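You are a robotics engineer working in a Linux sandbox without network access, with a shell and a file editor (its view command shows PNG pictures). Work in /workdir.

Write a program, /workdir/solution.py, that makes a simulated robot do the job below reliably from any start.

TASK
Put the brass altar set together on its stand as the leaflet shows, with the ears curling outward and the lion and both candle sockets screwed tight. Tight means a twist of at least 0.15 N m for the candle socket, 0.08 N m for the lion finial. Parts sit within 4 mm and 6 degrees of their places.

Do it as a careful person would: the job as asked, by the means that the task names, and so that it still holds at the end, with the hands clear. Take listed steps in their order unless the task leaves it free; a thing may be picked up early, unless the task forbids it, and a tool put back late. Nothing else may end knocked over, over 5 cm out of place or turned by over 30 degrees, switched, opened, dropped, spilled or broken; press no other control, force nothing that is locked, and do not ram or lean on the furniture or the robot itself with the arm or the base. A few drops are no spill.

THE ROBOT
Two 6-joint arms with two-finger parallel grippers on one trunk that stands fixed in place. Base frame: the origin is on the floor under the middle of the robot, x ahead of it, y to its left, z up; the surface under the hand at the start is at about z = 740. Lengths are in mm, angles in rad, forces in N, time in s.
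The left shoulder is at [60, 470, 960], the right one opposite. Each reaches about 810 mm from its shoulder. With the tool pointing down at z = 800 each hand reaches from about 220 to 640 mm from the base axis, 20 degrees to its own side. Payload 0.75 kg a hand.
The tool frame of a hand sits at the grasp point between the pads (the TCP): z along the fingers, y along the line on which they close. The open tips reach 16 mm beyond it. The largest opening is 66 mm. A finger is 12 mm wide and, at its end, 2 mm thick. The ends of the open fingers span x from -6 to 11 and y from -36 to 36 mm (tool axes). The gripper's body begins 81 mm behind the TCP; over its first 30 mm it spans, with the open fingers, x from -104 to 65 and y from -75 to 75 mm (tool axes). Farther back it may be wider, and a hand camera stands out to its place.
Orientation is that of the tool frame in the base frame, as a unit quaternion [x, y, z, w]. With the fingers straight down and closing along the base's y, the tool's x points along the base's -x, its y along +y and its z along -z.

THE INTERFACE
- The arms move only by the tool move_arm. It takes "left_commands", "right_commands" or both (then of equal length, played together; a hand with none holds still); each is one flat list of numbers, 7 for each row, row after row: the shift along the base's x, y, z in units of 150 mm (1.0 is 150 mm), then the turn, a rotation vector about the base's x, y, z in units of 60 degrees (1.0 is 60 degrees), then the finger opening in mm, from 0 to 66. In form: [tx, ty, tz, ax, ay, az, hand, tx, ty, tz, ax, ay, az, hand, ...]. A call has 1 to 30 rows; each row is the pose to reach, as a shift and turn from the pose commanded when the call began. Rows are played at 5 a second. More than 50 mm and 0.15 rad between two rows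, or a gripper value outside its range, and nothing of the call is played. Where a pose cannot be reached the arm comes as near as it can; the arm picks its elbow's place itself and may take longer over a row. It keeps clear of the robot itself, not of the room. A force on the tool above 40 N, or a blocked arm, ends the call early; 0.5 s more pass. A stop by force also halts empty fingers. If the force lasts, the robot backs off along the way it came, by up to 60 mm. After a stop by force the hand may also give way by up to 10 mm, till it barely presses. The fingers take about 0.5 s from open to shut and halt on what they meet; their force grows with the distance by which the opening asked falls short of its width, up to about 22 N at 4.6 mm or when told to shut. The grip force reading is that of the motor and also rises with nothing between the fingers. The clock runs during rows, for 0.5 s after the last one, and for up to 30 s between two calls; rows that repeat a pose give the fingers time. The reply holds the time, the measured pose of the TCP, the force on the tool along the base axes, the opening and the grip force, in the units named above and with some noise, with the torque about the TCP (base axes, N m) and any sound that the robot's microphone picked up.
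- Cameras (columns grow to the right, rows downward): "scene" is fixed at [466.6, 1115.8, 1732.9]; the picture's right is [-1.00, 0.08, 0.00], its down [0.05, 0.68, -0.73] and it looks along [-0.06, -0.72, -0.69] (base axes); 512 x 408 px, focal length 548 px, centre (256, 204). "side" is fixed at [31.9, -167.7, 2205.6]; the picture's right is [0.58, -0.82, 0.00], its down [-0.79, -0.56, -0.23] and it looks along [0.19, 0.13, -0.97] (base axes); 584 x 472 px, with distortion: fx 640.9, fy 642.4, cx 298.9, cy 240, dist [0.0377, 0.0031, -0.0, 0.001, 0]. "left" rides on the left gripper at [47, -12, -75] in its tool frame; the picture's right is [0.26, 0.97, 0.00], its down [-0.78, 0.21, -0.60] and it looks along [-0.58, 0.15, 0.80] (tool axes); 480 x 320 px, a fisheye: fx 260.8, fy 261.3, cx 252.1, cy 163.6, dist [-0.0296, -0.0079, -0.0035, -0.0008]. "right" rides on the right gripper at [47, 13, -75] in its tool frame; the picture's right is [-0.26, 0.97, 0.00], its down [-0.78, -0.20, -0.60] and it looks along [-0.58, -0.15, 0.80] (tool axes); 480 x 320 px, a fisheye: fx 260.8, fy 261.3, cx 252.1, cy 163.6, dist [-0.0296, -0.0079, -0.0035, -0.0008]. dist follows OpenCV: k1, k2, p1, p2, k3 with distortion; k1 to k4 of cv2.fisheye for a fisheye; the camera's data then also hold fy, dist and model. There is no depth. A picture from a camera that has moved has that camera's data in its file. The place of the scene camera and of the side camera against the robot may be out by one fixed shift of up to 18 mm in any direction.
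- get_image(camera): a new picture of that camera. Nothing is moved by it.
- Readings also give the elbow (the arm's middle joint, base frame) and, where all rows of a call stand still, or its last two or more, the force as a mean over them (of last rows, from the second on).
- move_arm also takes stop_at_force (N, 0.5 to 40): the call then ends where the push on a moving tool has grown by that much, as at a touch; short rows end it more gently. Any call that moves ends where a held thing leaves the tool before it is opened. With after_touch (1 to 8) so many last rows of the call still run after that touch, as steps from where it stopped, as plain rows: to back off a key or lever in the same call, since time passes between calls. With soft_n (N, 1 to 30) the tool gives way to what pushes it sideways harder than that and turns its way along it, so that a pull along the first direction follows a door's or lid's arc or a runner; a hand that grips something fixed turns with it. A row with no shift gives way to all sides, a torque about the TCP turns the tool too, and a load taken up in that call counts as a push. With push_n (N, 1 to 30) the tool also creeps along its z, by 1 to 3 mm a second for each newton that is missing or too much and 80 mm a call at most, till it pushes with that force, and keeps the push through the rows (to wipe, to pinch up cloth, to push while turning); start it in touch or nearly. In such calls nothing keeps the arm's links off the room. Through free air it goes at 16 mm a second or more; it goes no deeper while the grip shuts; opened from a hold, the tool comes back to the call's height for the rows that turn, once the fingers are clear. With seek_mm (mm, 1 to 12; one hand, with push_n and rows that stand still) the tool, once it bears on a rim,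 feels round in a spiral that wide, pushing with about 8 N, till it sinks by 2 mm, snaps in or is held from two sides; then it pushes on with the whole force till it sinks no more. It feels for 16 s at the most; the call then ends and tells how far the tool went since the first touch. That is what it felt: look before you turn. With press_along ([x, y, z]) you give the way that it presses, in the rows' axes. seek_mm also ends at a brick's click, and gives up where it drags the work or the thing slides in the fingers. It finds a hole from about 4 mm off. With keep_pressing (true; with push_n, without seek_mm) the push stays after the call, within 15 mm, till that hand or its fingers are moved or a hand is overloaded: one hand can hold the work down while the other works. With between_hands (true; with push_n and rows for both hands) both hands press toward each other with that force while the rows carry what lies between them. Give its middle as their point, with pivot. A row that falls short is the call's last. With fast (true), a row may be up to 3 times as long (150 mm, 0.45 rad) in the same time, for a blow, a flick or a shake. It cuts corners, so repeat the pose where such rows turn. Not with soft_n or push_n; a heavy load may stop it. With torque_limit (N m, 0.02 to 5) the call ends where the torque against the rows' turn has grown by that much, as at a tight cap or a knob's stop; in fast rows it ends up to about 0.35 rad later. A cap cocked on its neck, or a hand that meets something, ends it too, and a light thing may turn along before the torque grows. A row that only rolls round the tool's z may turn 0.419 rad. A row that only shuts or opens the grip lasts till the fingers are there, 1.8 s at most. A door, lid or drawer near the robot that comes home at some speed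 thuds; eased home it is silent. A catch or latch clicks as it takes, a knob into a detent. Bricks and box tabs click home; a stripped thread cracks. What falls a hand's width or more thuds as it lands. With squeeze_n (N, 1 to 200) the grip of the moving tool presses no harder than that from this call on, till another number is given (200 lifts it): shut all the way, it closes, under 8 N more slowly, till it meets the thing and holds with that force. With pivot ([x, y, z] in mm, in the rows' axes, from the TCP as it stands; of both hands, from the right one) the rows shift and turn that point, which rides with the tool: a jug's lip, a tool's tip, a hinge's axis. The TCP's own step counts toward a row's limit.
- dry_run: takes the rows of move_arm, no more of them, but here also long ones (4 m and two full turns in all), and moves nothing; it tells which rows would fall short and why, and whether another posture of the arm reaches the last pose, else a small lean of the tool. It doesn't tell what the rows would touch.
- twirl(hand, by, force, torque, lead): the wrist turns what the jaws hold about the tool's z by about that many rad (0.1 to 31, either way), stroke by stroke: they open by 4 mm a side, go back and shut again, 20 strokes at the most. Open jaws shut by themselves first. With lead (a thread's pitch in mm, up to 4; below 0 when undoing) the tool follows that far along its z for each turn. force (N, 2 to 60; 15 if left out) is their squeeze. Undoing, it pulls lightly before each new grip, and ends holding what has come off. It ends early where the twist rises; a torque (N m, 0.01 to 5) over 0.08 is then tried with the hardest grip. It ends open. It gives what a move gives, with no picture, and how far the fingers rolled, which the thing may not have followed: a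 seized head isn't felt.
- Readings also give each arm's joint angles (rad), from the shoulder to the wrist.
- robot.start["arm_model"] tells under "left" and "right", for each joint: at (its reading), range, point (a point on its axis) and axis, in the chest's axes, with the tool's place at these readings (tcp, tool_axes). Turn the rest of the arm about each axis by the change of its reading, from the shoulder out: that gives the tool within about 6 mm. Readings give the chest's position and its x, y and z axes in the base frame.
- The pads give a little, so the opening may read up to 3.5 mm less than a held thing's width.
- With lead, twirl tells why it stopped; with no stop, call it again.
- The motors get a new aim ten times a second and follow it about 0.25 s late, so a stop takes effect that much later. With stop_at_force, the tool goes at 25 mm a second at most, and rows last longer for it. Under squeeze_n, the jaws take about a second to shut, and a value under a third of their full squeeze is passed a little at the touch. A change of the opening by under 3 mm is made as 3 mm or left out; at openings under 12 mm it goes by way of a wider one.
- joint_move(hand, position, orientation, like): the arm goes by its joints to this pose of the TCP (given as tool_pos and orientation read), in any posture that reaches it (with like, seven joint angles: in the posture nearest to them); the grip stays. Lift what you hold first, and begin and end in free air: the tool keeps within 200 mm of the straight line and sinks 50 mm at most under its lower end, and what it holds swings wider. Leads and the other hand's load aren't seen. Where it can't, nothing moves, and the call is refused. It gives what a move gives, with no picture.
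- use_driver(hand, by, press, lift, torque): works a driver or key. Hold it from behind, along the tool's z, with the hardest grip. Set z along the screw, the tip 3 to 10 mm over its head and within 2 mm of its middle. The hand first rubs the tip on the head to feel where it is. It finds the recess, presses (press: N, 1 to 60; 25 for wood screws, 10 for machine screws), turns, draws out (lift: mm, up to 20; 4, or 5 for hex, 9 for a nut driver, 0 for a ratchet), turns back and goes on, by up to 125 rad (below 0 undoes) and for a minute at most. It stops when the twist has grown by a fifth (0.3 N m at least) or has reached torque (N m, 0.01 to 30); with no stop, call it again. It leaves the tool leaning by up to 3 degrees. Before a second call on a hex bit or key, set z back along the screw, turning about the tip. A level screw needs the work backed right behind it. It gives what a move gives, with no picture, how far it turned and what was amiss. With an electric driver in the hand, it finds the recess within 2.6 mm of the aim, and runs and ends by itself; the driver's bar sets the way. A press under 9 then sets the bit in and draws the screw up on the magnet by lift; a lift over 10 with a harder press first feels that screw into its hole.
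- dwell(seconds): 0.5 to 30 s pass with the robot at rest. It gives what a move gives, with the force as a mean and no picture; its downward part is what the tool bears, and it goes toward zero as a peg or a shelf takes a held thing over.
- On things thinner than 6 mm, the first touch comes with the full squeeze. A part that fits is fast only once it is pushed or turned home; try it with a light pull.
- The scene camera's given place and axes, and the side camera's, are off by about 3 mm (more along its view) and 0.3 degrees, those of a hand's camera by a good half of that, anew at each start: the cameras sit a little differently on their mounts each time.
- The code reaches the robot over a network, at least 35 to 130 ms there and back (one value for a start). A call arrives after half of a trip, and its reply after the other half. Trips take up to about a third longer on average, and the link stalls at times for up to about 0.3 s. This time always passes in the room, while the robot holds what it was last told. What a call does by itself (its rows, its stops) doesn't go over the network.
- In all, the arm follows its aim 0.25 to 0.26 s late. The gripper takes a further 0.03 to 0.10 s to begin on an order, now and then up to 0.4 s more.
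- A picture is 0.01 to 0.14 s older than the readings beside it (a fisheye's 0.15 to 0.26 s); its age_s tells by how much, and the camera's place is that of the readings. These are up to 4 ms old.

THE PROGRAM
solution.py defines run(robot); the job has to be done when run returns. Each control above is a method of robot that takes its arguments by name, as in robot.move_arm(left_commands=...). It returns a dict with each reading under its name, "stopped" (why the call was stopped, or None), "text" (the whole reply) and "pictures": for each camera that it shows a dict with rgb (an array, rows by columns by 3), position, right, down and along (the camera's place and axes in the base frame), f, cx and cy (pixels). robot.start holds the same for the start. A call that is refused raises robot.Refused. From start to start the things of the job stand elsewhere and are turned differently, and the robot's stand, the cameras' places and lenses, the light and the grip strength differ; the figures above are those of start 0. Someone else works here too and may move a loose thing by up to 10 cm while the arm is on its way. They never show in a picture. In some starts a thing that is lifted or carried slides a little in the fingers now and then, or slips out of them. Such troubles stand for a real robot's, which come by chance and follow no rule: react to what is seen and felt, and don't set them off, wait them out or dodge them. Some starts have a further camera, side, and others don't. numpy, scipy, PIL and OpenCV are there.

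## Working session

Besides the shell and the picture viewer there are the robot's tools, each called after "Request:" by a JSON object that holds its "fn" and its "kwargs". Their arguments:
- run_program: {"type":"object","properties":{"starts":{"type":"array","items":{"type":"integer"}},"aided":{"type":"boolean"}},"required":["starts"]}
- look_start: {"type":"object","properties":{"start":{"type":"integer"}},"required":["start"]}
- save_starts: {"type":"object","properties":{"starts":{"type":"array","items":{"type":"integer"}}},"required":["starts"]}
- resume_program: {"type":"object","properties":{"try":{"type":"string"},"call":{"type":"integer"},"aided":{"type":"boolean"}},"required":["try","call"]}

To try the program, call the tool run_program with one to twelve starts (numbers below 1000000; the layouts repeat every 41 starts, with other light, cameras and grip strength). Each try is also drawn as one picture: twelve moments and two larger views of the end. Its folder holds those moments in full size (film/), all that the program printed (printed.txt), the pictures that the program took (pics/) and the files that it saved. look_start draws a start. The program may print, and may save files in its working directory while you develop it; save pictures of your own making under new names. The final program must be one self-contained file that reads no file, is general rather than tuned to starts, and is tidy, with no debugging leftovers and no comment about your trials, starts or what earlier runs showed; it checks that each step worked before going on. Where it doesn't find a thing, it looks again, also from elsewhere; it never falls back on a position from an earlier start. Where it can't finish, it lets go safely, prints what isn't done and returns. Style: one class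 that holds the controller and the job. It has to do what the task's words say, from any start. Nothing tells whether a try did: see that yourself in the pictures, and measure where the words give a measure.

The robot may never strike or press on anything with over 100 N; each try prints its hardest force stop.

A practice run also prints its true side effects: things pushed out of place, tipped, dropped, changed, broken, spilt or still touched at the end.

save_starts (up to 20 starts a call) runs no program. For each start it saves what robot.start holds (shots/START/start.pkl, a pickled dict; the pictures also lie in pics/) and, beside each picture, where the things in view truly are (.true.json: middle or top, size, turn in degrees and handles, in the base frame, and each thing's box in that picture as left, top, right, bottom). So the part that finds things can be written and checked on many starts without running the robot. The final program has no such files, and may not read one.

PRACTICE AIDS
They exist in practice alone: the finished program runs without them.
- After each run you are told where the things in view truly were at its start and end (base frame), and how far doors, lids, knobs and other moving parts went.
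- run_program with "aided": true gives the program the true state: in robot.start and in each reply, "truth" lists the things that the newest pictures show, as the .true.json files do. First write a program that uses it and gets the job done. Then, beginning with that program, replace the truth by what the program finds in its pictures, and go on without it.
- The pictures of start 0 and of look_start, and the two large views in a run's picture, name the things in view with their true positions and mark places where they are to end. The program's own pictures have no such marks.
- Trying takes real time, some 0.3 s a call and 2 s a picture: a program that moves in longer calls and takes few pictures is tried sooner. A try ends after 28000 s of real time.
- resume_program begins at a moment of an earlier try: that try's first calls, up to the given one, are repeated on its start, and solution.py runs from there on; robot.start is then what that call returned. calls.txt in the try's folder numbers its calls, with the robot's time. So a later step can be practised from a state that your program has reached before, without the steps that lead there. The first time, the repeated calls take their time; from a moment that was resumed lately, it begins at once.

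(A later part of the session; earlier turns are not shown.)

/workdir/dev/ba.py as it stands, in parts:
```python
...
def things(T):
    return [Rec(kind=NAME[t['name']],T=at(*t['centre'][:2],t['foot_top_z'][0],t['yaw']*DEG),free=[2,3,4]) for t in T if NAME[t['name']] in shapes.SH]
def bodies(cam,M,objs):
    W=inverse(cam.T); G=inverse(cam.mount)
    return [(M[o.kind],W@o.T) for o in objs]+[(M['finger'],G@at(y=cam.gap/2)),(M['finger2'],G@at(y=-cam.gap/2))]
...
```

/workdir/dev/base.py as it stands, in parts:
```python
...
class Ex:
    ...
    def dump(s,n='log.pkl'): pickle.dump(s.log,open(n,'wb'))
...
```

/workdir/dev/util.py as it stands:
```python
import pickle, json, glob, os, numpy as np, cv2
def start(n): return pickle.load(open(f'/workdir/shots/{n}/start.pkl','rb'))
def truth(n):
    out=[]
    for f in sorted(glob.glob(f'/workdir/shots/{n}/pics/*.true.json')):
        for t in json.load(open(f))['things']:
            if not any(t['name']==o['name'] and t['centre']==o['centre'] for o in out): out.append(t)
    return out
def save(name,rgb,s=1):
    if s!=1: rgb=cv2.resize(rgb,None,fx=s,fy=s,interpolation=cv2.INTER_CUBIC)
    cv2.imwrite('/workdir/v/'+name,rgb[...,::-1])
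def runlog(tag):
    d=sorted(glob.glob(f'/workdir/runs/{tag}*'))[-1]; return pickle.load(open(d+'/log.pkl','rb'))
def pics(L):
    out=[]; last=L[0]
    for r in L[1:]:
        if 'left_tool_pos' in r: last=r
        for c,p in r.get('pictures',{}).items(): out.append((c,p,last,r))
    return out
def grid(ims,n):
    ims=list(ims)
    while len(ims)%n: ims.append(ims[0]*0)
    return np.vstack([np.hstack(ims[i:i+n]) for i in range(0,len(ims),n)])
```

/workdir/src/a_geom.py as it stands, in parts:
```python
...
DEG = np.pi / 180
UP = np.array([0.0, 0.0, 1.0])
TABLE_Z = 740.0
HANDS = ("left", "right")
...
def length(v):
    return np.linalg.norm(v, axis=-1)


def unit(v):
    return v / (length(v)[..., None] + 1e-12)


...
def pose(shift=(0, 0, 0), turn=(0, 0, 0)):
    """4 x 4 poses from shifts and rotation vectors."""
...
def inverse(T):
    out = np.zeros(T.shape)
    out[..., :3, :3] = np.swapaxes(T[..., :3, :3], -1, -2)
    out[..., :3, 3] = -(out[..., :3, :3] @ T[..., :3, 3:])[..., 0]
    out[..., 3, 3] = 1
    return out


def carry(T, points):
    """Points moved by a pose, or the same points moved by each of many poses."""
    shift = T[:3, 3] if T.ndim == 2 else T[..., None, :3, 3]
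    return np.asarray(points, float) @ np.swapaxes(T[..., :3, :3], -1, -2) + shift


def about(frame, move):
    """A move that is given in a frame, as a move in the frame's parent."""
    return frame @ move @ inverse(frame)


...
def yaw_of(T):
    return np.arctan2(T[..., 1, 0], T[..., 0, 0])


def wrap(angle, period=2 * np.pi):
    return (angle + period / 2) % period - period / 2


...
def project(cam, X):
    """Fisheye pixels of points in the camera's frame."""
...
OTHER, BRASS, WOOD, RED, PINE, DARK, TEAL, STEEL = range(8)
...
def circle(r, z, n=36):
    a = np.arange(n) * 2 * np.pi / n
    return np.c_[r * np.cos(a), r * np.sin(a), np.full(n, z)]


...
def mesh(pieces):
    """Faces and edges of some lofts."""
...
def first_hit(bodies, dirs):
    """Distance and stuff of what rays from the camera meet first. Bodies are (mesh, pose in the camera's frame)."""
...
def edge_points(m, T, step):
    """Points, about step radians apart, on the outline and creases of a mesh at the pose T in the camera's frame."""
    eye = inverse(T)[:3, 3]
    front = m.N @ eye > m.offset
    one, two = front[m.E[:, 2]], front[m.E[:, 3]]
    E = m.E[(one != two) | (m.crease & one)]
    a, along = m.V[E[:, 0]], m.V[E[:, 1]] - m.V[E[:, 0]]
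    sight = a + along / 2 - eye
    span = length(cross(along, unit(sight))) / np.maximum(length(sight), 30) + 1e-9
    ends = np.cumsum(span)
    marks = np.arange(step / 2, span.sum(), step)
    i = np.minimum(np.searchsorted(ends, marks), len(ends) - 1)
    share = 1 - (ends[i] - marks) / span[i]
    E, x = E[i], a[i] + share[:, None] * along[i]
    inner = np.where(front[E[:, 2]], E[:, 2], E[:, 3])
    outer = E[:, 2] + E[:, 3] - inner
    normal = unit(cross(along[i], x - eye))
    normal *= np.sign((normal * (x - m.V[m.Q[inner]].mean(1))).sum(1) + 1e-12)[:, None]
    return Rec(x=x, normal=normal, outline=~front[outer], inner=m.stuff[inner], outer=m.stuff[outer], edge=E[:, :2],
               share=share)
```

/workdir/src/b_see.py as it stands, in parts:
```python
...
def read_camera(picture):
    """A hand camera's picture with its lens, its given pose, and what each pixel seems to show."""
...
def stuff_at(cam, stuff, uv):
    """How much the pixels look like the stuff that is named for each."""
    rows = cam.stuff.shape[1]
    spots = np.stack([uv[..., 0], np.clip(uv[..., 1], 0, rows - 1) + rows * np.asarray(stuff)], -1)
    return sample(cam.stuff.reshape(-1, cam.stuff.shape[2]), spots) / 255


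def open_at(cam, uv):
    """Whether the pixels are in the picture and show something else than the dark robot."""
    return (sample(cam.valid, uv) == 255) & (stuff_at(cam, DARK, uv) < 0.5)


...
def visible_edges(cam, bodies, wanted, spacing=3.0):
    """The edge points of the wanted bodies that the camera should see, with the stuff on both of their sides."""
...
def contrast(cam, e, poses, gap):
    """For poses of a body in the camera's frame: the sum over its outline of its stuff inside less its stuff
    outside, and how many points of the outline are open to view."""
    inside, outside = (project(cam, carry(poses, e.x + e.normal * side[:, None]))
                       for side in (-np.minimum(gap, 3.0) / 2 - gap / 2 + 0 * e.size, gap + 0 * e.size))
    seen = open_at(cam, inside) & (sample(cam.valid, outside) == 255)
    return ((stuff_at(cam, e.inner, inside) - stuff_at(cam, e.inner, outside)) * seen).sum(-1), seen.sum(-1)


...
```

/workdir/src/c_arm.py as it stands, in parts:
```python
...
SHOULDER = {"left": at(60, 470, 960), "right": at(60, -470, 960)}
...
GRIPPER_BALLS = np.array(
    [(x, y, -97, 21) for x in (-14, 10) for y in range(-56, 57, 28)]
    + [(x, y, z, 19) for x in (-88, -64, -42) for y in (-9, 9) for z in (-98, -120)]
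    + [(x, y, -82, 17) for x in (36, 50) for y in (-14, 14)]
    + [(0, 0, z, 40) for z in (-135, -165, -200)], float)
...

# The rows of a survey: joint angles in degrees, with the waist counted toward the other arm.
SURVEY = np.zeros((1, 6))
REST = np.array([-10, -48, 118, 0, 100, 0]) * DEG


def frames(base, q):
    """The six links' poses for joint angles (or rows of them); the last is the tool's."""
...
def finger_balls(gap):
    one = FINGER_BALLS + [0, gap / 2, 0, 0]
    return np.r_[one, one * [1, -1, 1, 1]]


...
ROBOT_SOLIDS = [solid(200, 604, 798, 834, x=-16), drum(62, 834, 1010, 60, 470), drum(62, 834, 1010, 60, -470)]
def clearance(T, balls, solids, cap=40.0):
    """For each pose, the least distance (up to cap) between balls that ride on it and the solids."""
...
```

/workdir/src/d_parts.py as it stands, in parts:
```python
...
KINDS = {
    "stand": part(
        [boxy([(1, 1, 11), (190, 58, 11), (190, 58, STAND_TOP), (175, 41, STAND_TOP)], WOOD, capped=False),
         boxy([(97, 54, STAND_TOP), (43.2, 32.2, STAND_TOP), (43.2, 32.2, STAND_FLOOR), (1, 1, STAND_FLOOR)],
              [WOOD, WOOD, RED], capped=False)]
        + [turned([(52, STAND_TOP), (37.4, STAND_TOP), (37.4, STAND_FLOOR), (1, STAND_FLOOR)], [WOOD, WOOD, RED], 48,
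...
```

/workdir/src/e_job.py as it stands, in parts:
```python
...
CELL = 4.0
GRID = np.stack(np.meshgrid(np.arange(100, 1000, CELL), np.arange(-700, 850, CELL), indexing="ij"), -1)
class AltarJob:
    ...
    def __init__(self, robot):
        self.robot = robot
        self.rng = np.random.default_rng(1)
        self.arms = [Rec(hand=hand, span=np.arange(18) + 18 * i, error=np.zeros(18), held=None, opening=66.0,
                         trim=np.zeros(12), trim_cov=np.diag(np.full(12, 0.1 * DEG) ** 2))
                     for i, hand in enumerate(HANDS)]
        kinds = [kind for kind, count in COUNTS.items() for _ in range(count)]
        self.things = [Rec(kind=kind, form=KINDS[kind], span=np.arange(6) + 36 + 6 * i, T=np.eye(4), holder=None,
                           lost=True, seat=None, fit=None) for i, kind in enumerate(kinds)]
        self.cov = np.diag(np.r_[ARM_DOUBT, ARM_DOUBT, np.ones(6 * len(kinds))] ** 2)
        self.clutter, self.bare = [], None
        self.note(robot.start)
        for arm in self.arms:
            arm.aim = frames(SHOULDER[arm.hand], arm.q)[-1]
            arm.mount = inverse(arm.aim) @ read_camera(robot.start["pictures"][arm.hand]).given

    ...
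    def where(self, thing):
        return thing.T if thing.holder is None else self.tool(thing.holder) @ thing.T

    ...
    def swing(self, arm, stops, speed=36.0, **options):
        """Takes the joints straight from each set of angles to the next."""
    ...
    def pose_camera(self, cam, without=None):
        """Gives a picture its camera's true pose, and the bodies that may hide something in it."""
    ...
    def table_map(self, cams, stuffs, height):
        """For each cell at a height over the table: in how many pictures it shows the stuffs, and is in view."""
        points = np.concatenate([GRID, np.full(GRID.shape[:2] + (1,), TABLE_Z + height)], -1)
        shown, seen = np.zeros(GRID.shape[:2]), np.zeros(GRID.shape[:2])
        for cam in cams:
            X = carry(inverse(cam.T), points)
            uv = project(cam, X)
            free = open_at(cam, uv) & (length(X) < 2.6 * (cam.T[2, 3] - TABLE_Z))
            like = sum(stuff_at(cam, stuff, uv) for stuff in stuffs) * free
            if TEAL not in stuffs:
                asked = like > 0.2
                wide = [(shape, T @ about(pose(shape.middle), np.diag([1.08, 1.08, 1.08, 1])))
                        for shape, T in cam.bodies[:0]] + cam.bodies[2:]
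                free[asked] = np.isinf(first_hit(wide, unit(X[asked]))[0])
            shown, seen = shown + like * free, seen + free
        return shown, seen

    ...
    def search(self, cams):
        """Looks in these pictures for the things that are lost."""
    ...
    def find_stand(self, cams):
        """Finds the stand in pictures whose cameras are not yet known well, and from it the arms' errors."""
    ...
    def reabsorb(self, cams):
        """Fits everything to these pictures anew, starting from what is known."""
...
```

View /workdir/v/mask.png

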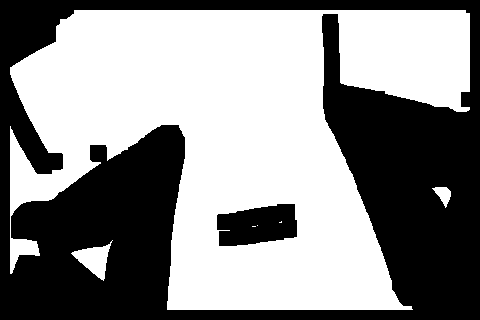

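```bash
cd /workdir; df -h /workdir /tmp | cat; mv dev/{an1,an2,an3,an4,an5,an6,ba,cal2,col,cv,draw,fit1,fit2,fit3,geo,kin,shapes,base}.py dev/*.pkl old/dev/ ; rm old/dev/ba1.pkl old/dev/col.pkl
python - <<'EOF'
s=open('/workdir/src/c_arm.py').read()
s=s.replace("""SURVEY = np.zeros((1, 6))
""","""SURVEY = np.array([(-30, 10, 100, 40, 115, -15), (-5, -5, 110, 20, 85, -10), (-5, 20, 70, 5, 115, -65),
                   (10, 25, 65, 0, 100, -65), (5, -25, 125, -10, 70, -60), (50, -35, 130, -40, 75, -55),
                   (60, 25, 70, 5, 85, 45), (45, 20, 80, 30, 70, 55), (45, -10, 115, 15, 70, 35)]) * DEG
""").replace("# The rows of a survey: joint angles in degrees, with the waist counted toward the other arm.","# Joint angles of the right arm; the left arm's are their mirror image.")
s=s.replace("REST = np.array([-10, -48, 118, 0, 100, 0]) * DEG","REST = np.array([-10, -48, 118, 0, 100, 0]) * DEG\nMIRROR = {\"left\": np.array([-1, 1, 1, -1, 1, -1]), \"right\": np.ones(6)}")
open('/workdir/src/c_arm.py','w').write(s)

s=open('/workdir/src/b_see.py').read()
s=s.replace("""    inside, outside = (project(cam, carry(poses, e.x + e.normal * side[:, None]))
                       for side in (-np.minimum(gap, 3.0) / 2 - gap / 2 + 0 * e.size, gap + 0 * e.size))""","""    inside, outside = (project(cam, carry(poses, e.x + e.normal * side)) for side in (-(min(gap, 3.0) + gap) / 2, gap))""")
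open('/workdir/src/b_see.py','w').write(s)

s=open('/workdir/src/a_geom.py').read()
s=s.replace("""    return Rec(x=x, normal=normal, outline=~front[outer], inner=m.stuff[inner], outer=m.stuff[outer], edge=E[:, :2],
               share=share)""","""    return Rec(x=x, normal=normal, outline=~front[outer], inner=m.stuff[inner], outer=m.stuff[outer])""")
open('/workdir/src/a_geom.py','w').write(s)

s=open('/workdir/src/e_job.py').read()
s=s.replace("""            if TEAL not in stuffs:
                asked = like > 0.2
                wide = [(shape, T @ about(pose(shape.middle), np.diag([1.08, 1.08, 1.08, 1])))
                        for shape, T in cam.bodies[:0]] + cam.bodies[2:]
                free[asked] = np.isinf(first_hit(wide, unit(X[asked]))[0])
""","""            asked = like > 0.2
            free[asked] = np.isinf(first_hit(cam.bodies[2:], unit(X[asked]))[0])
""")
s=s.replace("self.clutter, self.bare = [], None","self.room, self.bare = None, None")
s+='''
    def map_room(self, cams):
        """Finds where the table is bare, and how far each spot over it is from things that aren't of the job."""
        cells = GRID[::2, ::2]
        levels = (np.arange(42) + 0.5) * 2 * CELL
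        points = np.concatenate([cells, np.full(cells.shape[:2] + (1,), TABLE_Z)], -1)

        def sight(spots):
            through, seen = np.zeros(spots.shape[:-1]), np.zeros(spots.shape[:-1])
            for cam in cams:
                uv = project(cam, carry(inverse(cam.T), spots))
                free = open_at(cam, uv)
                through, seen = through + free * (stuff_at(cam, TEAL, uv) > 0.5), seen + free
            return through, seen

        bare = sight(points)[0] > 0
        hull = cv2.convexHull(np.argwhere(ndimage.binary_opening(sight(points)[0] > 1, iterations=3))[:, ::-1])
        table = cv2.fillConvexPoly(np.zeros(bare.shape, np.uint8), hull.astype(np.int32), 1) > 0
        apart = clearance(pose(points + 5 * UP), np.zeros((1, 4)), self.solids(), 60.0)
        taken = ndimage.binary_opening(ndimage.binary_erosion(table, iterations=2) & ~bare & (apart > 30), iterations=2)
        taken = ndimage.binary_dilation(taken, iterations=4, mask=~bare & (apart > 6))
        through, seen = sight(points[taken][:, None] + levels[:, None] * UP)
        filled = np.zeros(bare.shape + levels.shape, bool)
        filled[taken] = np.cumsum(through > 0, axis=1) == 0
        self.room = ndimage.distance_transform_edt(~filled, 2 * CELL).astype(np.float32)
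        self.bare = ndimage.distance_transform_edt(table & ~taken, 2 * CELL)

    def solids(self, without=()):
        return [(thing.T @ place, half, corner) for thing in self.things for place, half, corner in thing.form.solids
                if not (thing.lost or thing.holder or any(thing is other for other in without))]

    def survey(self):
        """Pictures of the whole table from both hands."""
        cams = []
        for arm, other in (self.arms, self.arms[::-1]):
            self.swing(other, [REST * MIRROR[other.hand]], opening=66)
            for q in SURVEY * MIRROR[arm.hand]:
                self.swing(arm, [q], opening=66)
                cams.append(self.picture(arm))
        return cams

    def work(self):
        cams = self.survey()
        self.mark("survey", cams)
        self.study(cams)
        self.mark("studied")

    def study(self, cams):
        print("stand", self.find_stand(cams))
        self.search(cams)
        self.reabsorb(cams)
        self.search(cams)
        self.map_room([self.pose_camera(cam) for cam in cams])

    def mark(self, *what):
        pass
'''
open('/workdir/src/e_job.py','w').write(s)
EOF
cat > build.py <<'EOF'
"""build.py [final]: concatenates src into build/prog.py and solution.py (with the dev wrapper unless 'final')."""
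import glob, re, sys, os
parts=[re.sub(r'^from [a-z]_\w+ import \*\n','',open(f).read(),flags=re.M).strip('\n') for f in sorted(glob.glob('/workdir/src/[a-z]_*.py'))]
text=parts[0]
for p in parts[1:]:
    text+=('\n\n' if p.startswith('    ') else '\n\n\n')+p
text+='\n'
os.makedirs('/workdir/build',exist_ok=True)
open('/workdir/build/prog.py','w').write(text)
if 'final' in sys.argv:
    text=''.join(l for l in text.splitlines(True) if not l.rstrip().endswith('# dev'))
    open('/workdir/solution.py','w').write(text)
else:
    extra=open('/workdir/dev/wrap.py').read()
    for a in sys.argv[1:]: extra+='\n'+(open(a).read() if os.path.exists(a) else a)+'\n'
    open('/workdir/solution.py','w').write(text+'\n\n'+extra)
print(len(text.splitlines()),'lines')
EOF
cat > dev/wrap.py <<'EOF'
import pickle, time, os, sys, traceback, copy
np.set_printoptions(precision=2, suppress=True, linewidth=200)
RESUME = None


def pack(reply):
    r = dict(reply)
    r['pictures'] = {c: {**p, 'rgb': cv2.imencode('.png', np.asarray(p['rgb']))[1]} for c, p in reply.get('pictures', {}).items()}
    return r


class Logged:
    def __init__(s, robot):
        s.robot, s.start, s.Refused, s.count, s.wall = robot, robot.start, robot.Refused, 0, 0.0
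        s.f = open('log.pkl', 'wb'); s.truth = {}; s.clock = 0
        s.put('start', {}, robot.start)

    def put(s, name, k, r):
        pickle.dump(('call', s.count, name, k, pack(r)), s.f); s.f.flush()
        s.clock = r.get('clock', s.clock)
        if r.get('truth'): s.truth = r['truth']

    def __getattr__(s, name):
        def call(**k):
            t = time.time(); s.count += 1
            r = getattr(s.robot, name)(**k); s.wall += time.time() - t
            s.put(name, k, r)
            return r
        return call


class Dev(AltarJob):
    def state(s):
        d = {k: v for k, v in vars(s).items() if k not in ('robot',)}
        forms = [t.form for t in s.things]
        for t in s.things: t.form = None
        b = pickle.dumps(d)
        for t, f in zip(s.things, forms): t.form = f
        return b

    def restore(s, b):
        vars(s).update(pickle.loads(b))
        for t in s.things: t.form = KINDS[t.kind]

    def mark(s, tag, *more):
        import zlib
        print(f'== {s.robot.count} t={s.robot.clock:.0f} cpu={time.process_time():.0f} {tag}', flush=True)
        open(f'state_{s.robot.count}.z', 'wb').write(zlib.compress(s.state(), 1))

    def say(s, *a):
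        print(f'[{s.robot.count}]', *a, flush=True)

    def picture(s, arm):
        cam = super().picture(arm); cam.call = s.robot.count
        return cam

    def absorb(s, cam, *a, **k):
        before = [(None if t.lost else inverse(s.pose_camera(cam).T) @ s.where(t)) for t in s.things]
        out = super().absorb(cam, *a, **k)
        if hasattr(s.robot, 'f'):
            pickle.dump(('seen', getattr(cam, 'call', 0), cam.arm.hand, cam.T, [T for _, T in cam.bodies[:2]],
                         [(t.kind, b, inverse(cam.T) @ s.where(t), t.fit, t.holder is not None) for t, b in zip(s.things, before) if not t.lost]), s.robot.f)
        return out


def run(robot):
    t0 = time.time()
    robot = Logged(robot)
    if RESUME:
        import zlib
        job = Dev.__new__(Dev); job.robot = robot; robot.count = RESUME[1]
        job.restore(zlib.decompress(open(f'/workdir/runs/{RESUME[0]}/state_{RESUME[1]}.z', 'rb').read()))
    else:
        job = Dev(robot)
    try:
        job.work()
    except Exception:
        print(traceback.format_exc()[-1500:])
    job.mark('end')
    print(f'wall {time.time() - t0:.0f} in calls {robot.wall:.0f}')
EOF
python build.py; cat > dev/chk.py <<'EOF'
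import sys; sys.path[:0]=['/workdir/build','/workdir/dev']
from prog import *
from util import *
balls=np.r_[GRIPPER_BALLS,finger_balls(66)]
Q=np.r_[REST[None],SURVEY,REST[None]]
for a,b in zip(Q,Q[1:]):
    T=frames(SHOULDER['right'],np.linspace(a,b,20))[-1]; P=carry(T,balls[:,:3]); print((P[...,2]-balls[:,3]).min().round(),P[...,0].max().round(),clearance(T,balls,ROBOT_SOLIDS).min().round())
print(np.array([[start(n)[h+'_tool_pos'] for h in HANDS] for n in range(44)]).min(0),np.array([[start(n)[h+'_tool_pos'] for h in HANDS] for n in range(44)]).max(0))
EOF
python dev/chk.py
```

```text
Filesystem      Size  Used Avail Use% Mounted on
/dev/vda        252G  2.1G   80G   3% /
/dev/vda        252G  2.1G   80G   3% /
1082 lines
1007.0 462.0 40.0
974.0 467.0 40.0
974.0 531.0 40.0
989.0 573.0 40.0
987.0 573.0 40.0
987.0 359.0 40.0
963.0 381.0 40.0
961.0 449.0 40.0
970.0 449.0 40.0
971.0 365.0 40.0
[[ 266.7  -36.8  958.4]
 [ 255.2 -403.3  959.9]] [[ 464.6  369.2 1085.8]
 [ 465.1  -12.8 1091.5]]
```

Request:
{"fn": "run_program", "kwargs": {"starts": [1,2,6,17], "aided": true}}

```text
start 1: the program ran to its end; ended at 63 s after 38 calls; force stops 0; side effects: none; picture: runs/011_start1/film.png
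truly, at the start (base frame, mm): altar stand middle [558.0, 25.0, 755.0], turned -90.0 degrees; candlestick foot middle [553.0, 356.0, 822.0], turned 122.0 degrees; brass baluster middle [783.0, 369.0, 763.0], turned 18.0 degrees; wax catcher middle [406.0, 424.0, 753.0], turned -49.0 degrees; brass sleeve middle [471.0, 193.0, 760.0], turned 179.0 degrees; altar candle middle [412.0, -246.0, 781.0], turned -98.0 degrees; candlestick foot middle [720.0, -70.0, 822.0], turned 2.0 degrees; brass baluster middle [590.0, -485.0, 763.0], turned -171.0 degrees; wax catcher middle [598.0, -294.0, 753.0], turned -83.0 degrees; brass sleeve middle [376.0, 181.0, 760.0], turned 62.0 degrees; altar candle middle [391.0, -405.0, 781.0], turned -98.0 degrees; brass incense burner middle [716.0, 132.0, 791.0], turned 19.0 degrees; burner ear middle [404.0, -305.0, 787.0], turned -98.0 degrees; burner ear middle [397.0, -361.0, 787.0], turned -98.0 degrees; burner lid middle [710.0, -362.0, 761.0], turned 136.0 degrees; candle socket middle [427.0, 267.0, 756.0], turned -153.0 degrees
truly, at the end (base frame, mm): altar stand middle [558.0, 25.0, 755.0], turned -90.0 degrees; candlestick foot middle [553.0, 356.0, 822.0], turned 122.0 degrees; brass baluster middle [783.0, 369.0, 763.0], turned 18.0 degrees; wax catcher middle [406.0, 424.0, 753.0], turned -49.0 degrees; brass sleeve middle [471.0, 193.0, 760.0], turned 179.0 degrees; altar candle middle [412.0, -246.0, 781.0], turned -98.0 degrees; candlestick foot middle [720.0, -70.0, 822.0], turned 2.0 degrees; brass baluster middle [590.0, -485.0, 763.0], turned -171.0 degrees; wax catcher middle [598.0, -294.0, 753.0], turned -83.0 degrees; brass sleeve middle [376.0, 181.0, 760.0], turned 62.0 degrees; altar candle middle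 [391.0, -405.0, 781.0], turned -98.0 degrees; brass incense burner middle [716.0, 132.0, 791.0], turned 19.0 degrees; burner ear middle [404.0, -305.0, 787.0], turned -98.0 degrees; burner ear middle [397.0, -361.0, 787.0], turned -98.0 degrees; burner lid middle [710.0, -362.0, 761.0], turned 136.0 degrees; candle socket middle [427.0, 267.0, 756.0], turned -153.0 degrees
== 38 t=63 cpu=1 survey
stand True
== 38 t=63 cpu=23 studied
== 38 t=63 cpu=23 end
wall 113 in calls 71

start 2: the program ran to its end; ended at 60 s after 38 calls; force stops 0; side effects: none; picture: runs/011_start2/film.png
truly, at the start (base frame, mm): altar stand middle [406.0, 88.0, 755.0], turned -89.0 degrees; candlestick foot middle [566.0, 314.0, 822.0], turned 172.0 degrees; brass baluster middle [358.0, 430.0, 763.0], turned -96.0 degrees; wax catcher middle [259.0, 292.0, 753.0], turned -81.0 degrees; brass sleeve middle [271.0, 469.0, 760.0], turned -118.0 degrees; altar candle middle [251.0, -77.0, 781.0], turned -88.0 degrees; candlestick foot middle [535.0, 57.0, 822.0], turned 125.0 degrees; brass baluster middle [294.0, -357.0, 763.0], turned -96.0 degrees; wax catcher middle [447.0, -285.0, 753.0], turned 169.0 degrees; brass sleeve middle [305.0, 116.0, 760.0], turned 127.0 degrees; altar candle middle [256.0, -237.0, 781.0], turned -88.0 degrees; brass incense burner middle [506.0, 480.0, 791.0], turned -31.0 degrees; burner ear middle [253.0, -136.0, 787.0], turned -88.0 degrees; burner ear middle [254.0, -192.0, 787.0], turned -88.0 degrees; burner lid middle [377.0, -173.0, 761.0], turned 73.0 degrees; candle socket middle [227.0, 161.0, 756.0], turned 120.0 degrees
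truly, at the end (base frame, mm): altar stand middle [406.0, 88.0, 755.0], turned -89.0 degrees; candlestick foot middle [566.0, 314.0, 822.0], turned 172.0 degrees; brass baluster middle [358.0, 430.0, 763.0], turned -96.0 degrees; wax catcher middle [259.0, 292.0, 753.0], turned -81.0 degrees; brass sleeve middle [271.0, 469.0, 760.0], turned -118.0 degrees; altar candle middle [251.0, -77.0, 781.0], turned -88.0 degrees; candlestick foot middle [535.0, 57.0, 822.0], turned 125.0 degrees; brass baluster middle [294.0, -357.0, 763.0], turned -96.0 degrees; wax catcher middle [447.0, -285.0, 753.0], turned 169.0 degrees; brass sleeve middle [305.0, 116.0, 760.0], turned 127.0 degrees; altar candle middle [256.0, -237.0, 781.0], turned -88.0 degrees; brass incense burner middle [506.0, 480.0, 791.0], turned -31.0 degrees; burner ear middle [253.0, -136.0, 787.0], turned -88.0 degrees; burner ear middle [254.0, -192.0, 787.0], turned -88.0 degrees; burner lid middle [377.0, -173.0, 761.0], turned 73.0 degrees; candle socket middle [227.0, 161.0, 756.0], turned 120.0 degrees
== 38 t=60 cpu=1 survey
stand True
== 38 t=60 cpu=23 studied
== 38 t=60 cpu=23 end
wall 110 in calls 68

start 6: the program ran to its end; ended at 60 s after 38 calls; force stops 0; side effects: none; picture: runs/011_start6/film.png
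truly, at the start (base frame, mm): altar stand middle [438.0, 141.0, 755.0], turned -94.0 degrees; candlestick foot middle [573.0, 301.0, 822.0], turned 102.0 degrees; brass baluster middle [279.0, 584.0, 763.0], turned -100.0 degrees; wax catcher middle [248.0, 332.0, 753.0], turned -98.0 degrees; brass sleeve middle [419.0, 482.0, 760.0], turned -101.0 degrees; altar candle middle [216.0, -78.0, 781.0], turned -90.0 degrees; candlestick foot middle [518.0, -147.0, 822.0], turned -75.0 degrees; brass baluster middle [299.0, -79.0, 763.0], turned -79.0 degrees; wax catcher middle [451.0, -354.0, 753.0], turned 33.0 degrees; brass sleeve middle [388.0, -106.0, 760.0], turned -28.0 degrees; altar candle middle [218.0, -238.0, 781.0], turned -90.0 degrees; brass incense burner middle [525.0, 493.0, 791.0], turned -53.0 degrees; burner ear middle [217.0, -137.0, 787.0], turned -90.0 degrees; burner ear middle [217.0, -193.0, 787.0], turned -90.0 degrees; burner lid middle [247.0, -379.0, 761.0], turned -60.0 degrees; candle socket middle [418.0, 426.0, 756.0], turned 72.0 degrees
truly, at the end (base frame, mm): altar stand middle [438.0, 141.0, 755.0], turned -94.0 degrees; candlestick foot middle [573.0, 301.0, 822.0], turned 102.0 degrees; brass baluster middle [279.0, 584.0, 763.0], turned -100.0 degrees; wax catcher middle [248.0, 332.0, 753.0], turned -98.0 degrees; brass sleeve middle [419.0, 482.0, 760.0], turned -101.0 degrees; altar candle middle [216.0, -78.0, 781.0], turned -90.0 degrees; candlestick foot middle [518.0, -147.0, 822.0], turned -75.0 degrees; brass baluster middle [299.0, -79.0, 763.0], turned -79.0 degrees; wax catcher middle [451.0, -354.0, 753.0], turned 33.0 degrees; brass sleeve middle [388.0, -106.0, 760.0], turned -28.0 degrees; altar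 candle middle [218.0, -238.0, 781.0], turned -90.0 degrees; brass incense burner middle [525.0, 493.0, 791.0], turned -53.0 degrees; burner ear middle [217.0, -137.0, 787.0], turned -90.0 degrees; burner ear middle [217.0, -193.0, 787.0], turned -90.0 degrees; burner lid middle [247.0, -379.0, 761.0], turned -60.0 degrees; candle socket middle [418.0, 426.0, 756.0], turned 72.0 degrees
== 38 t=60 cpu=1 survey
stand True
== 38 t=60 cpu=23 studied
== 38 t=60 cpu=23 end
wall 113 in calls 71

start 17: the program ran to its end; ended at 61 s after 38 calls; force stops 0; side effects: none; picture: runs/011_start17/film.png
truly, at the start (base frame, mm): altar stand middle [505.0, 54.0, 755.0], turned -85.0 degrees; candlestick foot middle [257.0, 399.0, 822.0], turned 48.0 degrees; brass baluster middle [351.0, 218.0, 763.0], turned -110.0 degrees; wax catcher middle [246.0, 207.0, 753.0], turned -78.0 degrees; brass sleeve middle [442.0, 376.0, 760.0], turned 40.0 degrees; altar candle middle [226.0, -240.0, 781.0], turned -76.0 degrees; candlestick foot middle [333.0, 87.0, 822.0], turned -81.0 degrees; brass baluster middle [536.0, -340.0, 763.0], turned -105.0 degrees; wax catcher middle [419.0, -412.0, 753.0], turned 9.0 degrees; brass sleeve middle [550.0, -251.0, 760.0], turned -72.0 degrees; altar candle middle [265.0, -395.0, 781.0], turned -76.0 degrees; brass incense burner middle [551.0, 383.0, 791.0], turned 111.0 degrees; burner ear middle [240.0, -297.0, 787.0], turned -76.0 degrees; burner ear middle [254.0, -352.0, 787.0], turned -76.0 degrees; burner lid middle [472.0, -199.0, 761.0], turned -94.0 degrees; candle socket middle [395.0, 320.0, 756.0], turned -156.0 degrees
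truly, at the end (base frame, mm): altar stand middle [505.0, 54.0, 755.0], turned -85.0 degrees; candlestick foot middle [257.0, 399.0, 822.0], turned 48.0 degrees; brass baluster middle [351.0, 218.0, 763.0], turned -110.0 degrees; wax catcher middle [246.0, 207.0, 753.0], turned -78.0 degrees; brass sleeve middle [442.0, 376.0, 760.0], turned 40.0 degrees; altar candle middle [226.0, -240.0, 781.0], turned -76.0 degrees; candlestick foot middle [333.0, 87.0, 822.0], turned -81.0 degrees; brass baluster middle [536.0, -340.0, 763.0], turned -105.0 degrees; wax catcher middle [419.0, -412.0, 753.0], turned 9.0 degrees; brass sleeve middle [550.0, -251.0, 760.0], turned -72.0 degrees; altar candle middle [265.0, -395.0, 781.0], turned -76.0 degrees; brass incense burner middle [551.0, 383.0, 791.0], turned 111.0 degrees; burner ear middle [240.0, -297.0, 787.0], turned -76.0 degrees; burner ear middle [254.0, -352.0, 787.0], turned -76.0 degrees; burner lid middle [472.0, -199.0, 761.0], turned -94.0 degrees; candle socket middle [395.0, 320.0, 756.0], turned -156.0 degrees
== 38 t=61 cpu=1 survey
stand True
== 38 t=61 cpu=24 studied
== 38 t=61 cpu=25 end
wall 116 in calls 72
```

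```bash
cd /workdir; cat > dev/off.py <<'EOF'
import sys; sys.path[:0]=['/workdir/build','/workdir/dev']
from prog import *
from util import save, grid, truth, start
import glob, zlib
exec(open('/workdir/dev/wrap.py').read().split('def run(')[0])
NAMES={'altar stand':'stand','candlestick foot':'foot','brass baluster':'baluster','wax catcher':'catcher','brass sleeve':'sleeve','altar candle':'candle','brass incense burner':'burner','burner ear':'ear','burner lid':'lid','candle socket':'socket','lion finial':'lion'}
def folder(tag): return sorted(glob.glob(f'/workdir/runs/{tag}*'),key=len)[0] if not os.path.isdir(f'/workdir/runs/{tag}') else f'/workdir/runs/{tag}'
def log(tag):
    calls={}; seen={}
    with open(folder(tag)+'/log.pkl','rb') as f:
        while True:
            try: r=pickle.load(f)
            except Exception: break
            if r[0]=='call': calls[r[1]]=r[2:]
            else: seen[r[1]]=r[2:]
    return calls,seen
def unpack(r):
    r=dict(r); r['pictures']={c:{**p,'rgb':cv2.imdecode(p['rgb'],1)} for c,p in r['pictures'].items()}; return r
class Replay:
    Refused=RuntimeError
    def __init__(s,calls,count=0): s.calls=calls; s.count=count; s.start=unpack(calls[min(calls)][2]); s.clock=0
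    def __getattr__(s,name):
        if name=='f': raise AttributeError
        def call(**k):
            s.count+=1; assert s.calls[s.count][0]==name,(s.count,name); return unpack(s.calls[s.count][2])
        return call
class Off(Dev):
    def mark(s,*a): pass
def state(tag,n):
    job=Off.__new__(Off); job.restore(zlib.decompress(open(f'{folder(tag)}/state_{n}.z','rb').read())); job.robot=Replay(log(tag)[0],n); return job
def surveyed(tag):
    job=Off(Replay(log(tag)[0])); return job,job.survey()
def compare(job,tr):
    st=job.things[0]; ts=[t for t in tr if t['name']=='altar stand'][0]
    d=np.array(ts['centre'])[:2]-st.T[:2,3]; out=f'shift {d.round(1)} dyaw {wrap(ts["yaw"]-yaw_of(st.T)/DEG,180):.2f} '
    for t in job.things[1:]:
        if t.lost: out+=f' {t.kind}:LOST'; continue
        c=[x for x in tr if NAMES[x['name']]==t.kind]
        if not c: continue
        V=t.form.mesh.V; mid=carry(job.where(t),(V.min(0)+V.max(0))/2)
        e=min((np.array(x['centre'])[:2]-mid[:2]-d for x in c),key=length)
        out+=f' {t.kind[:3]}:{length(e):.1f}'
    return out
def overlay(p,bodies,s=2,colors=None):
    cam=read_camera(p); im=cv2.resize(np.array(p['rgb']),None,fx=s,fy=s,interpolation=cv2.INTER_CUBIC)
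    e=visible_edges(cam,bodies,range(len(bodies)),2.5)
    if e is not None:
        for (u,v),b in zip(e.uv,e.body):
            cv2.circle(im,(int((u+.5)*s*4),int((v+.5)*s*4)),2 if s<3 else 4,(0,255,0) if b<2 else (255,0,255),-1,shift=2)
    return im
def shot(L,n,s=2,before=False,plain=False):
    calls,seen=L; p=list(unpack(calls[n][2])['pictures'].values())[0]
    if plain or n not in seen: im=cv2.resize(np.array(p['rgb']),None,fx=s,fy=s,interpolation=cv2.INTER_CUBIC)
    else:
        hand,T,F,th=seen[n]
        im=overlay(p,list(zip(FINGERS,F))+[(KINDS[k].mesh,b if before else a) for k,b,a,fit,held in th if b is not None or not before],s)
    cv2.putText(im,str(n),(5,18),0,.6,(255,255,0),2); return im
EOF
cat > dev/t1.py <<'EOF'
from off import *
for n in (1,2,6,17):
    job=state(f'011_start{n}',38); print(n,compare(job,truth(n)))
    print('  ',[(t.kind[:3],round(getattr(t,'score',0),2)) for t in job.things])
L=log('011_start1'); ns=sorted(L[1])
save('a.png',grid([shot(L,n,1) for n in ns[:18:1]],4))
EOF
cd dev; python t1.py
```

```text
1 shift [-5.3  0.6] dyaw 0.33  bur:0.6 ear:1.6 ear:1.1 lid:1.3 foo:0.3 foo:1.1 bal:0.8 bal:1.4 cat:1.2 cat:0.6 sle:0.6 sle:0.6 soc:0.8 soc:366.5 can:1.4 can:1.1
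   [('sta', 0), ('rac', np.float64(0.7)), ('bur', np.float64(0.75)), ('ear', np.float64(0.82)), ('ear', np.float64(0.82)), ('lid', np.float64(0.83)), ('lio', np.float64(0.76)), ('foo', np.float64(0.72)), ('foo', np.float64(0.71)), ('bal', np.float64(0.88)), ('bal', np.float64(0.87)), ('cat', np.float64(0.73)), ('cat', np.float64(0.73)), ('sle', np.float64(0.86)), ('sle', np.float64(0.72)), ('soc', np.float64(0.79)), ('soc', np.float64(0.77)), ('can', np.float64(0.6)), ('can', np.float64(0.55))]
2 shift [-2.8  2.9] dyaw -0.08  bur:1.6 ear:1.4 ear:1.2 lid:1.0 foo:0.8 foo:1.6 bal:0.5 bal:1.4 cat:0.5 cat:1.6 sle:0.3 sle:1.7 soc:435.3 soc:0.1 can:0.7 can:1.4
   [('sta', 0), ('rac', np.float64(0.69)), ('bur', np.float64(0.73)), ('ear', np.float64(0.78)), ('ear', np.float64(0.72)), ('lid', np.float64(0.84)), ('lio', np.float64(0.67)), ('foo', np.float64(0.76)), ('foo', np.float64(0.76)), ('bal', np.float64(0.87)), ('bal', np.float64(0.85)), ('cat', np.float64(0.79)), ('cat', np.float64(0.7)), ('sle', np.float64(0.8)), ('sle', np.float64(0.69)), ('soc', np.float64(0.79)), ('soc', np.float64(0.68)), ('can', np.float64(0.54)), ('can', np.float64(0.49))]
6 shift [-2.2  2.1] dyaw -0.11  bur:2.3 ear:2.1 ear:1.8 lid:2.6 foo:1.4 foo:1.4 bal:1.4 bal:2.7 cat:1.6 cat:2.5 sle:1.6 sle:1.4 soc:1.7 soc:270.4 can:1.4 can:2.7
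   [('sta', 0), ('rac', np.float64(0.62)), ('bur', np.float64(0.81)), ('ear', np.float64(0.76)), ('ear', np.float64(0.77)), ('lid', np.float64(0.73)), ('lio', np.float64(0.58)), ('foo', np.float64(0.81)), ('foo', np.float64(0.66)), ('bal', np.float64(0.86)), ('bal', np.float64(0.75)), ('cat', np.float64(0.82)), ('cat', np.float64(0.66)), ('sle', np.float64(0.81)), ('sle', np.float64(0.75)), ('soc', np.float64(0.82)), ('soc', np.float64(0.8)), ('can', np.float64(0.55)), ('can', np.float64(0.47))]
17 shift [-3.5 -1.3] dyaw 0.20  bur:1.9 ear:2.4 ear:1.8 lid:1.2 foo:0.2 foo:2.0 bal:2.0 bal:1.1 cat:1.3 cat:1.9 sle:1.8 sle:1.8 soc:438.1 soc:1.1 can:1.4 can:1.8
   [('sta', 0), ('rac', np.float64(0.71)), ('bur', np.float64(0.7)), ('ear', np.float64(0.68)), ('ear', np.float64(0.64)), ('lid', np.float64(0.69)), ('lio', np.float64(0.52)), ('foo', np.float64(0.67)), ('foo', np.float64(0.59)), ('bal', np.float64(0.82)), ('bal', np.float64(0.76)), ('cat', np.float64(0.65)), ('cat', np.float64(0.61)), ('sle', np.float64(0.75)), ('sle', np.float64(0.69)), ('soc', np.float64(0.72)), ('soc', np.float64(0.67)), ('can', np.float64(0.51)), ('can', np.float64(0.36))]
```

View /workdir/v/a.png

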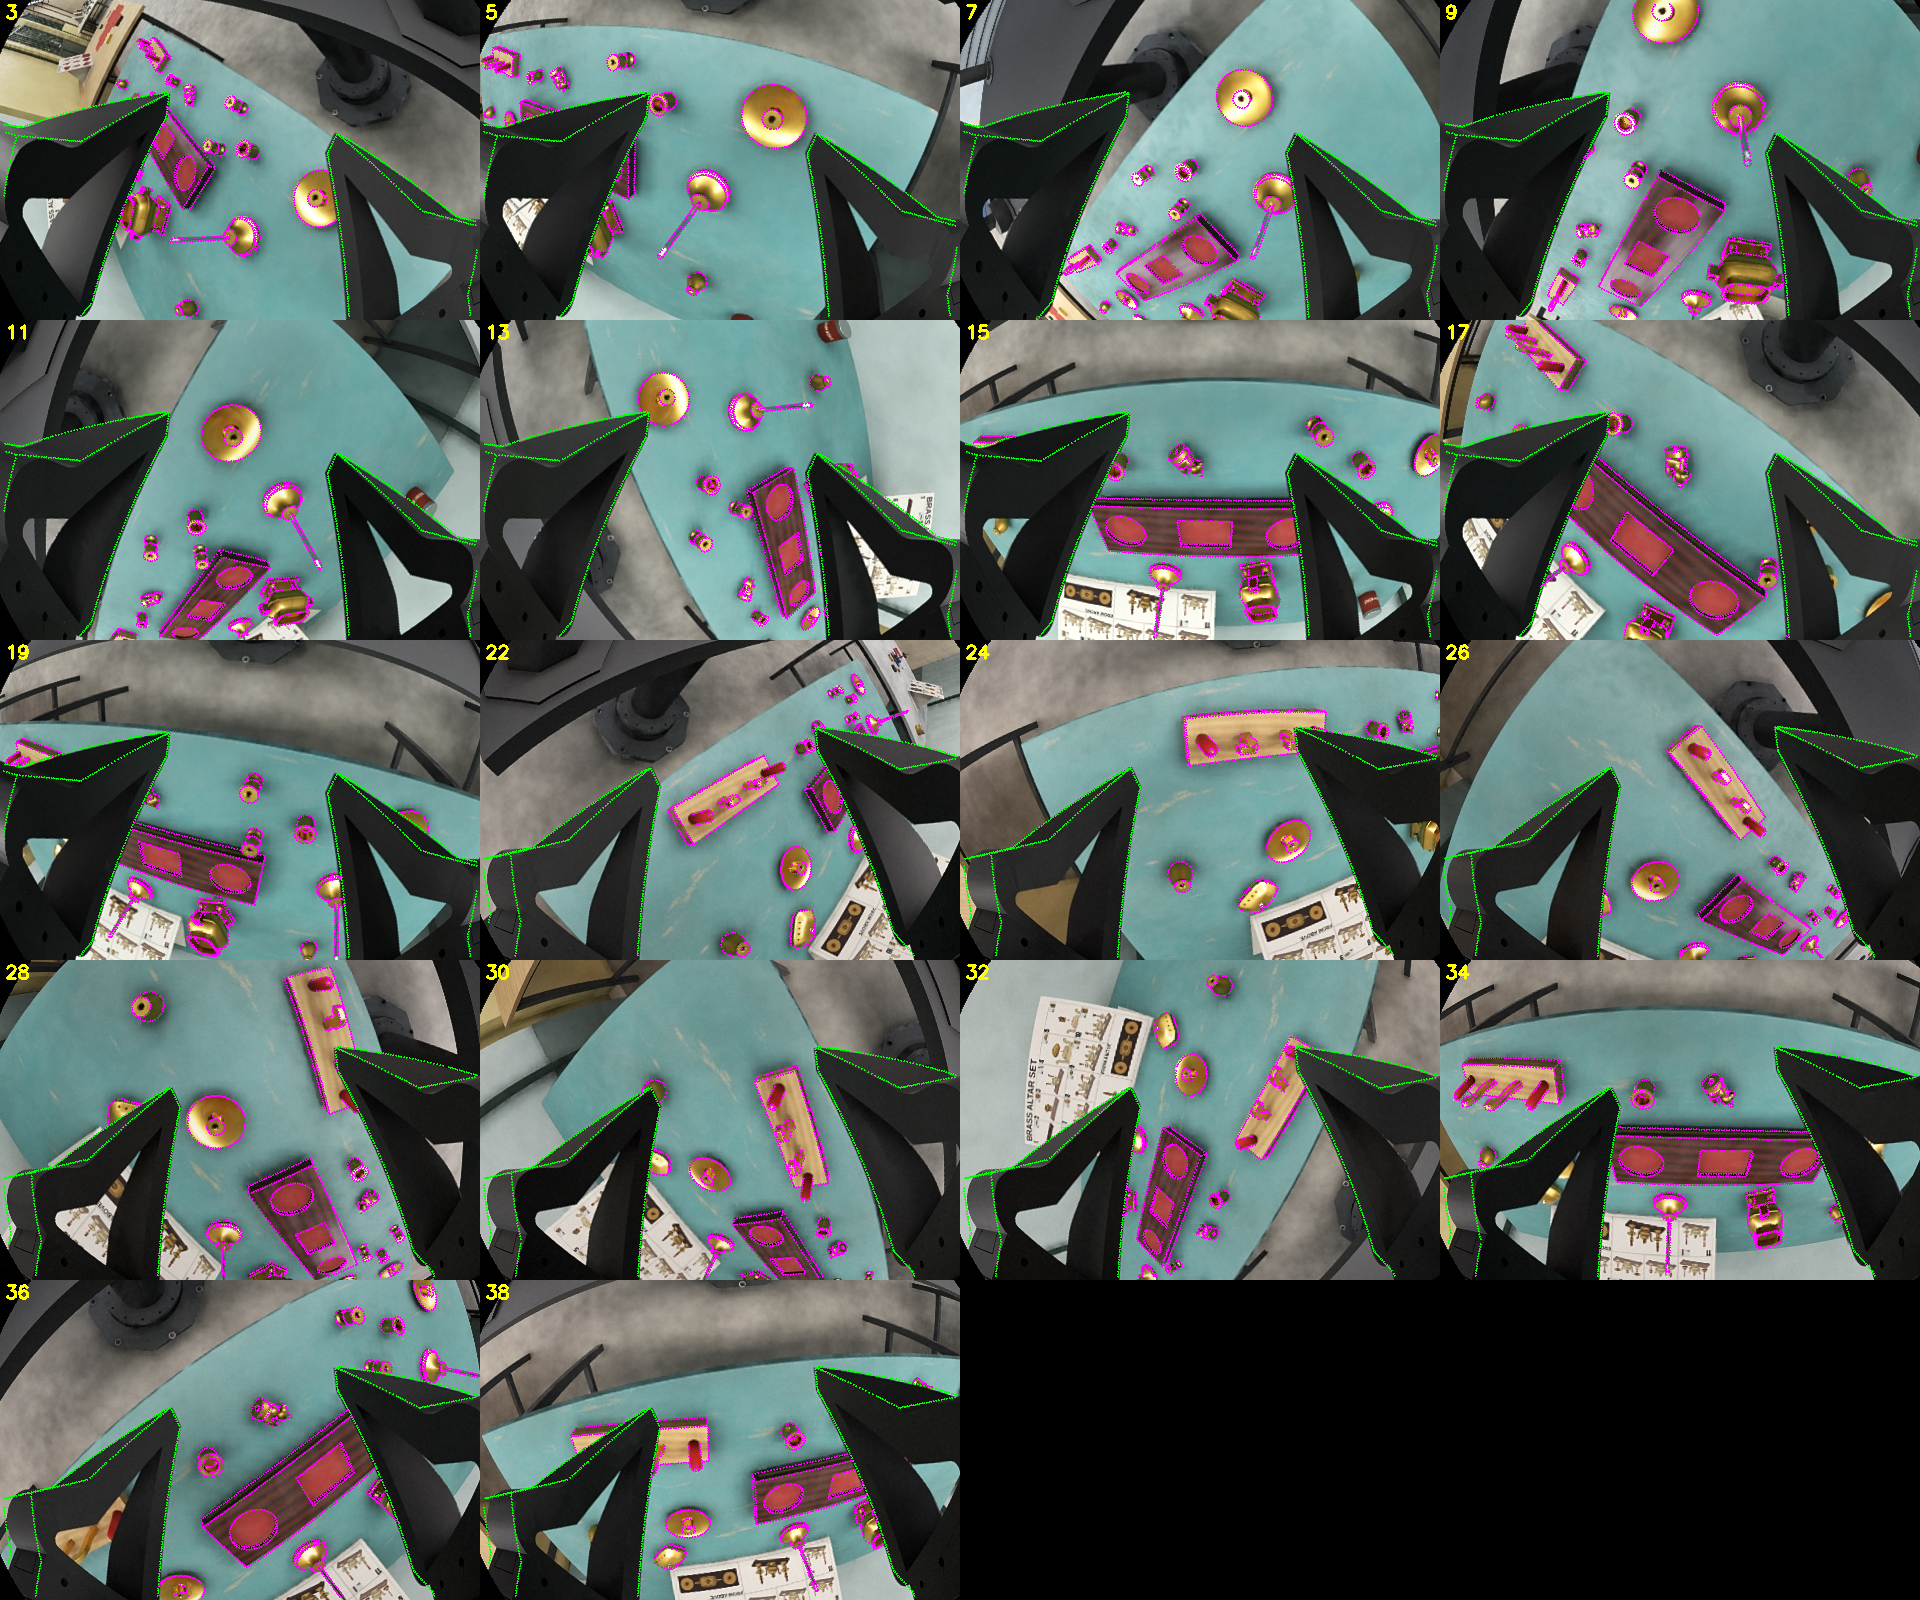

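```bash
cd /workdir; cat >> dev/off.py <<'EOF'
def topview(job,s=4):
    h=(job.room<1).sum(2)*8; im=np.zeros(h.shape+(3,),np.uint8); im[...,1]=np.clip(job.bare,0,60)*1.5+30*(job.bare>0); im[...,0]=np.clip(h*0.7+60*(h>0),0,255)
    im=cv2.resize(im,None,fx=s,fy=s,interpolation=cv2.INTER_NEAREST)
    for t in job.things:
        if t.lost: continue
        P=carry(job.where(t),t.form.mesh.V); uv=((P[:,:2]-GRID[0,0])/8+.5)[:,::-1]*s
        cv2.polylines(im,[cv2.convexHull(uv.astype(np.int32))],True,(255,255,0),1)
    return np.ascontiguousarray(im[::-1,::-1])
EOF
cat > dev/t1.py <<'EOF'
from off import *
save('a.png',grid([topview(state(f'011_start{n}',38)) for n in (1,2,6,17)],2))
EOF
cd dev; python t1.py
```

```text
(no output)
```

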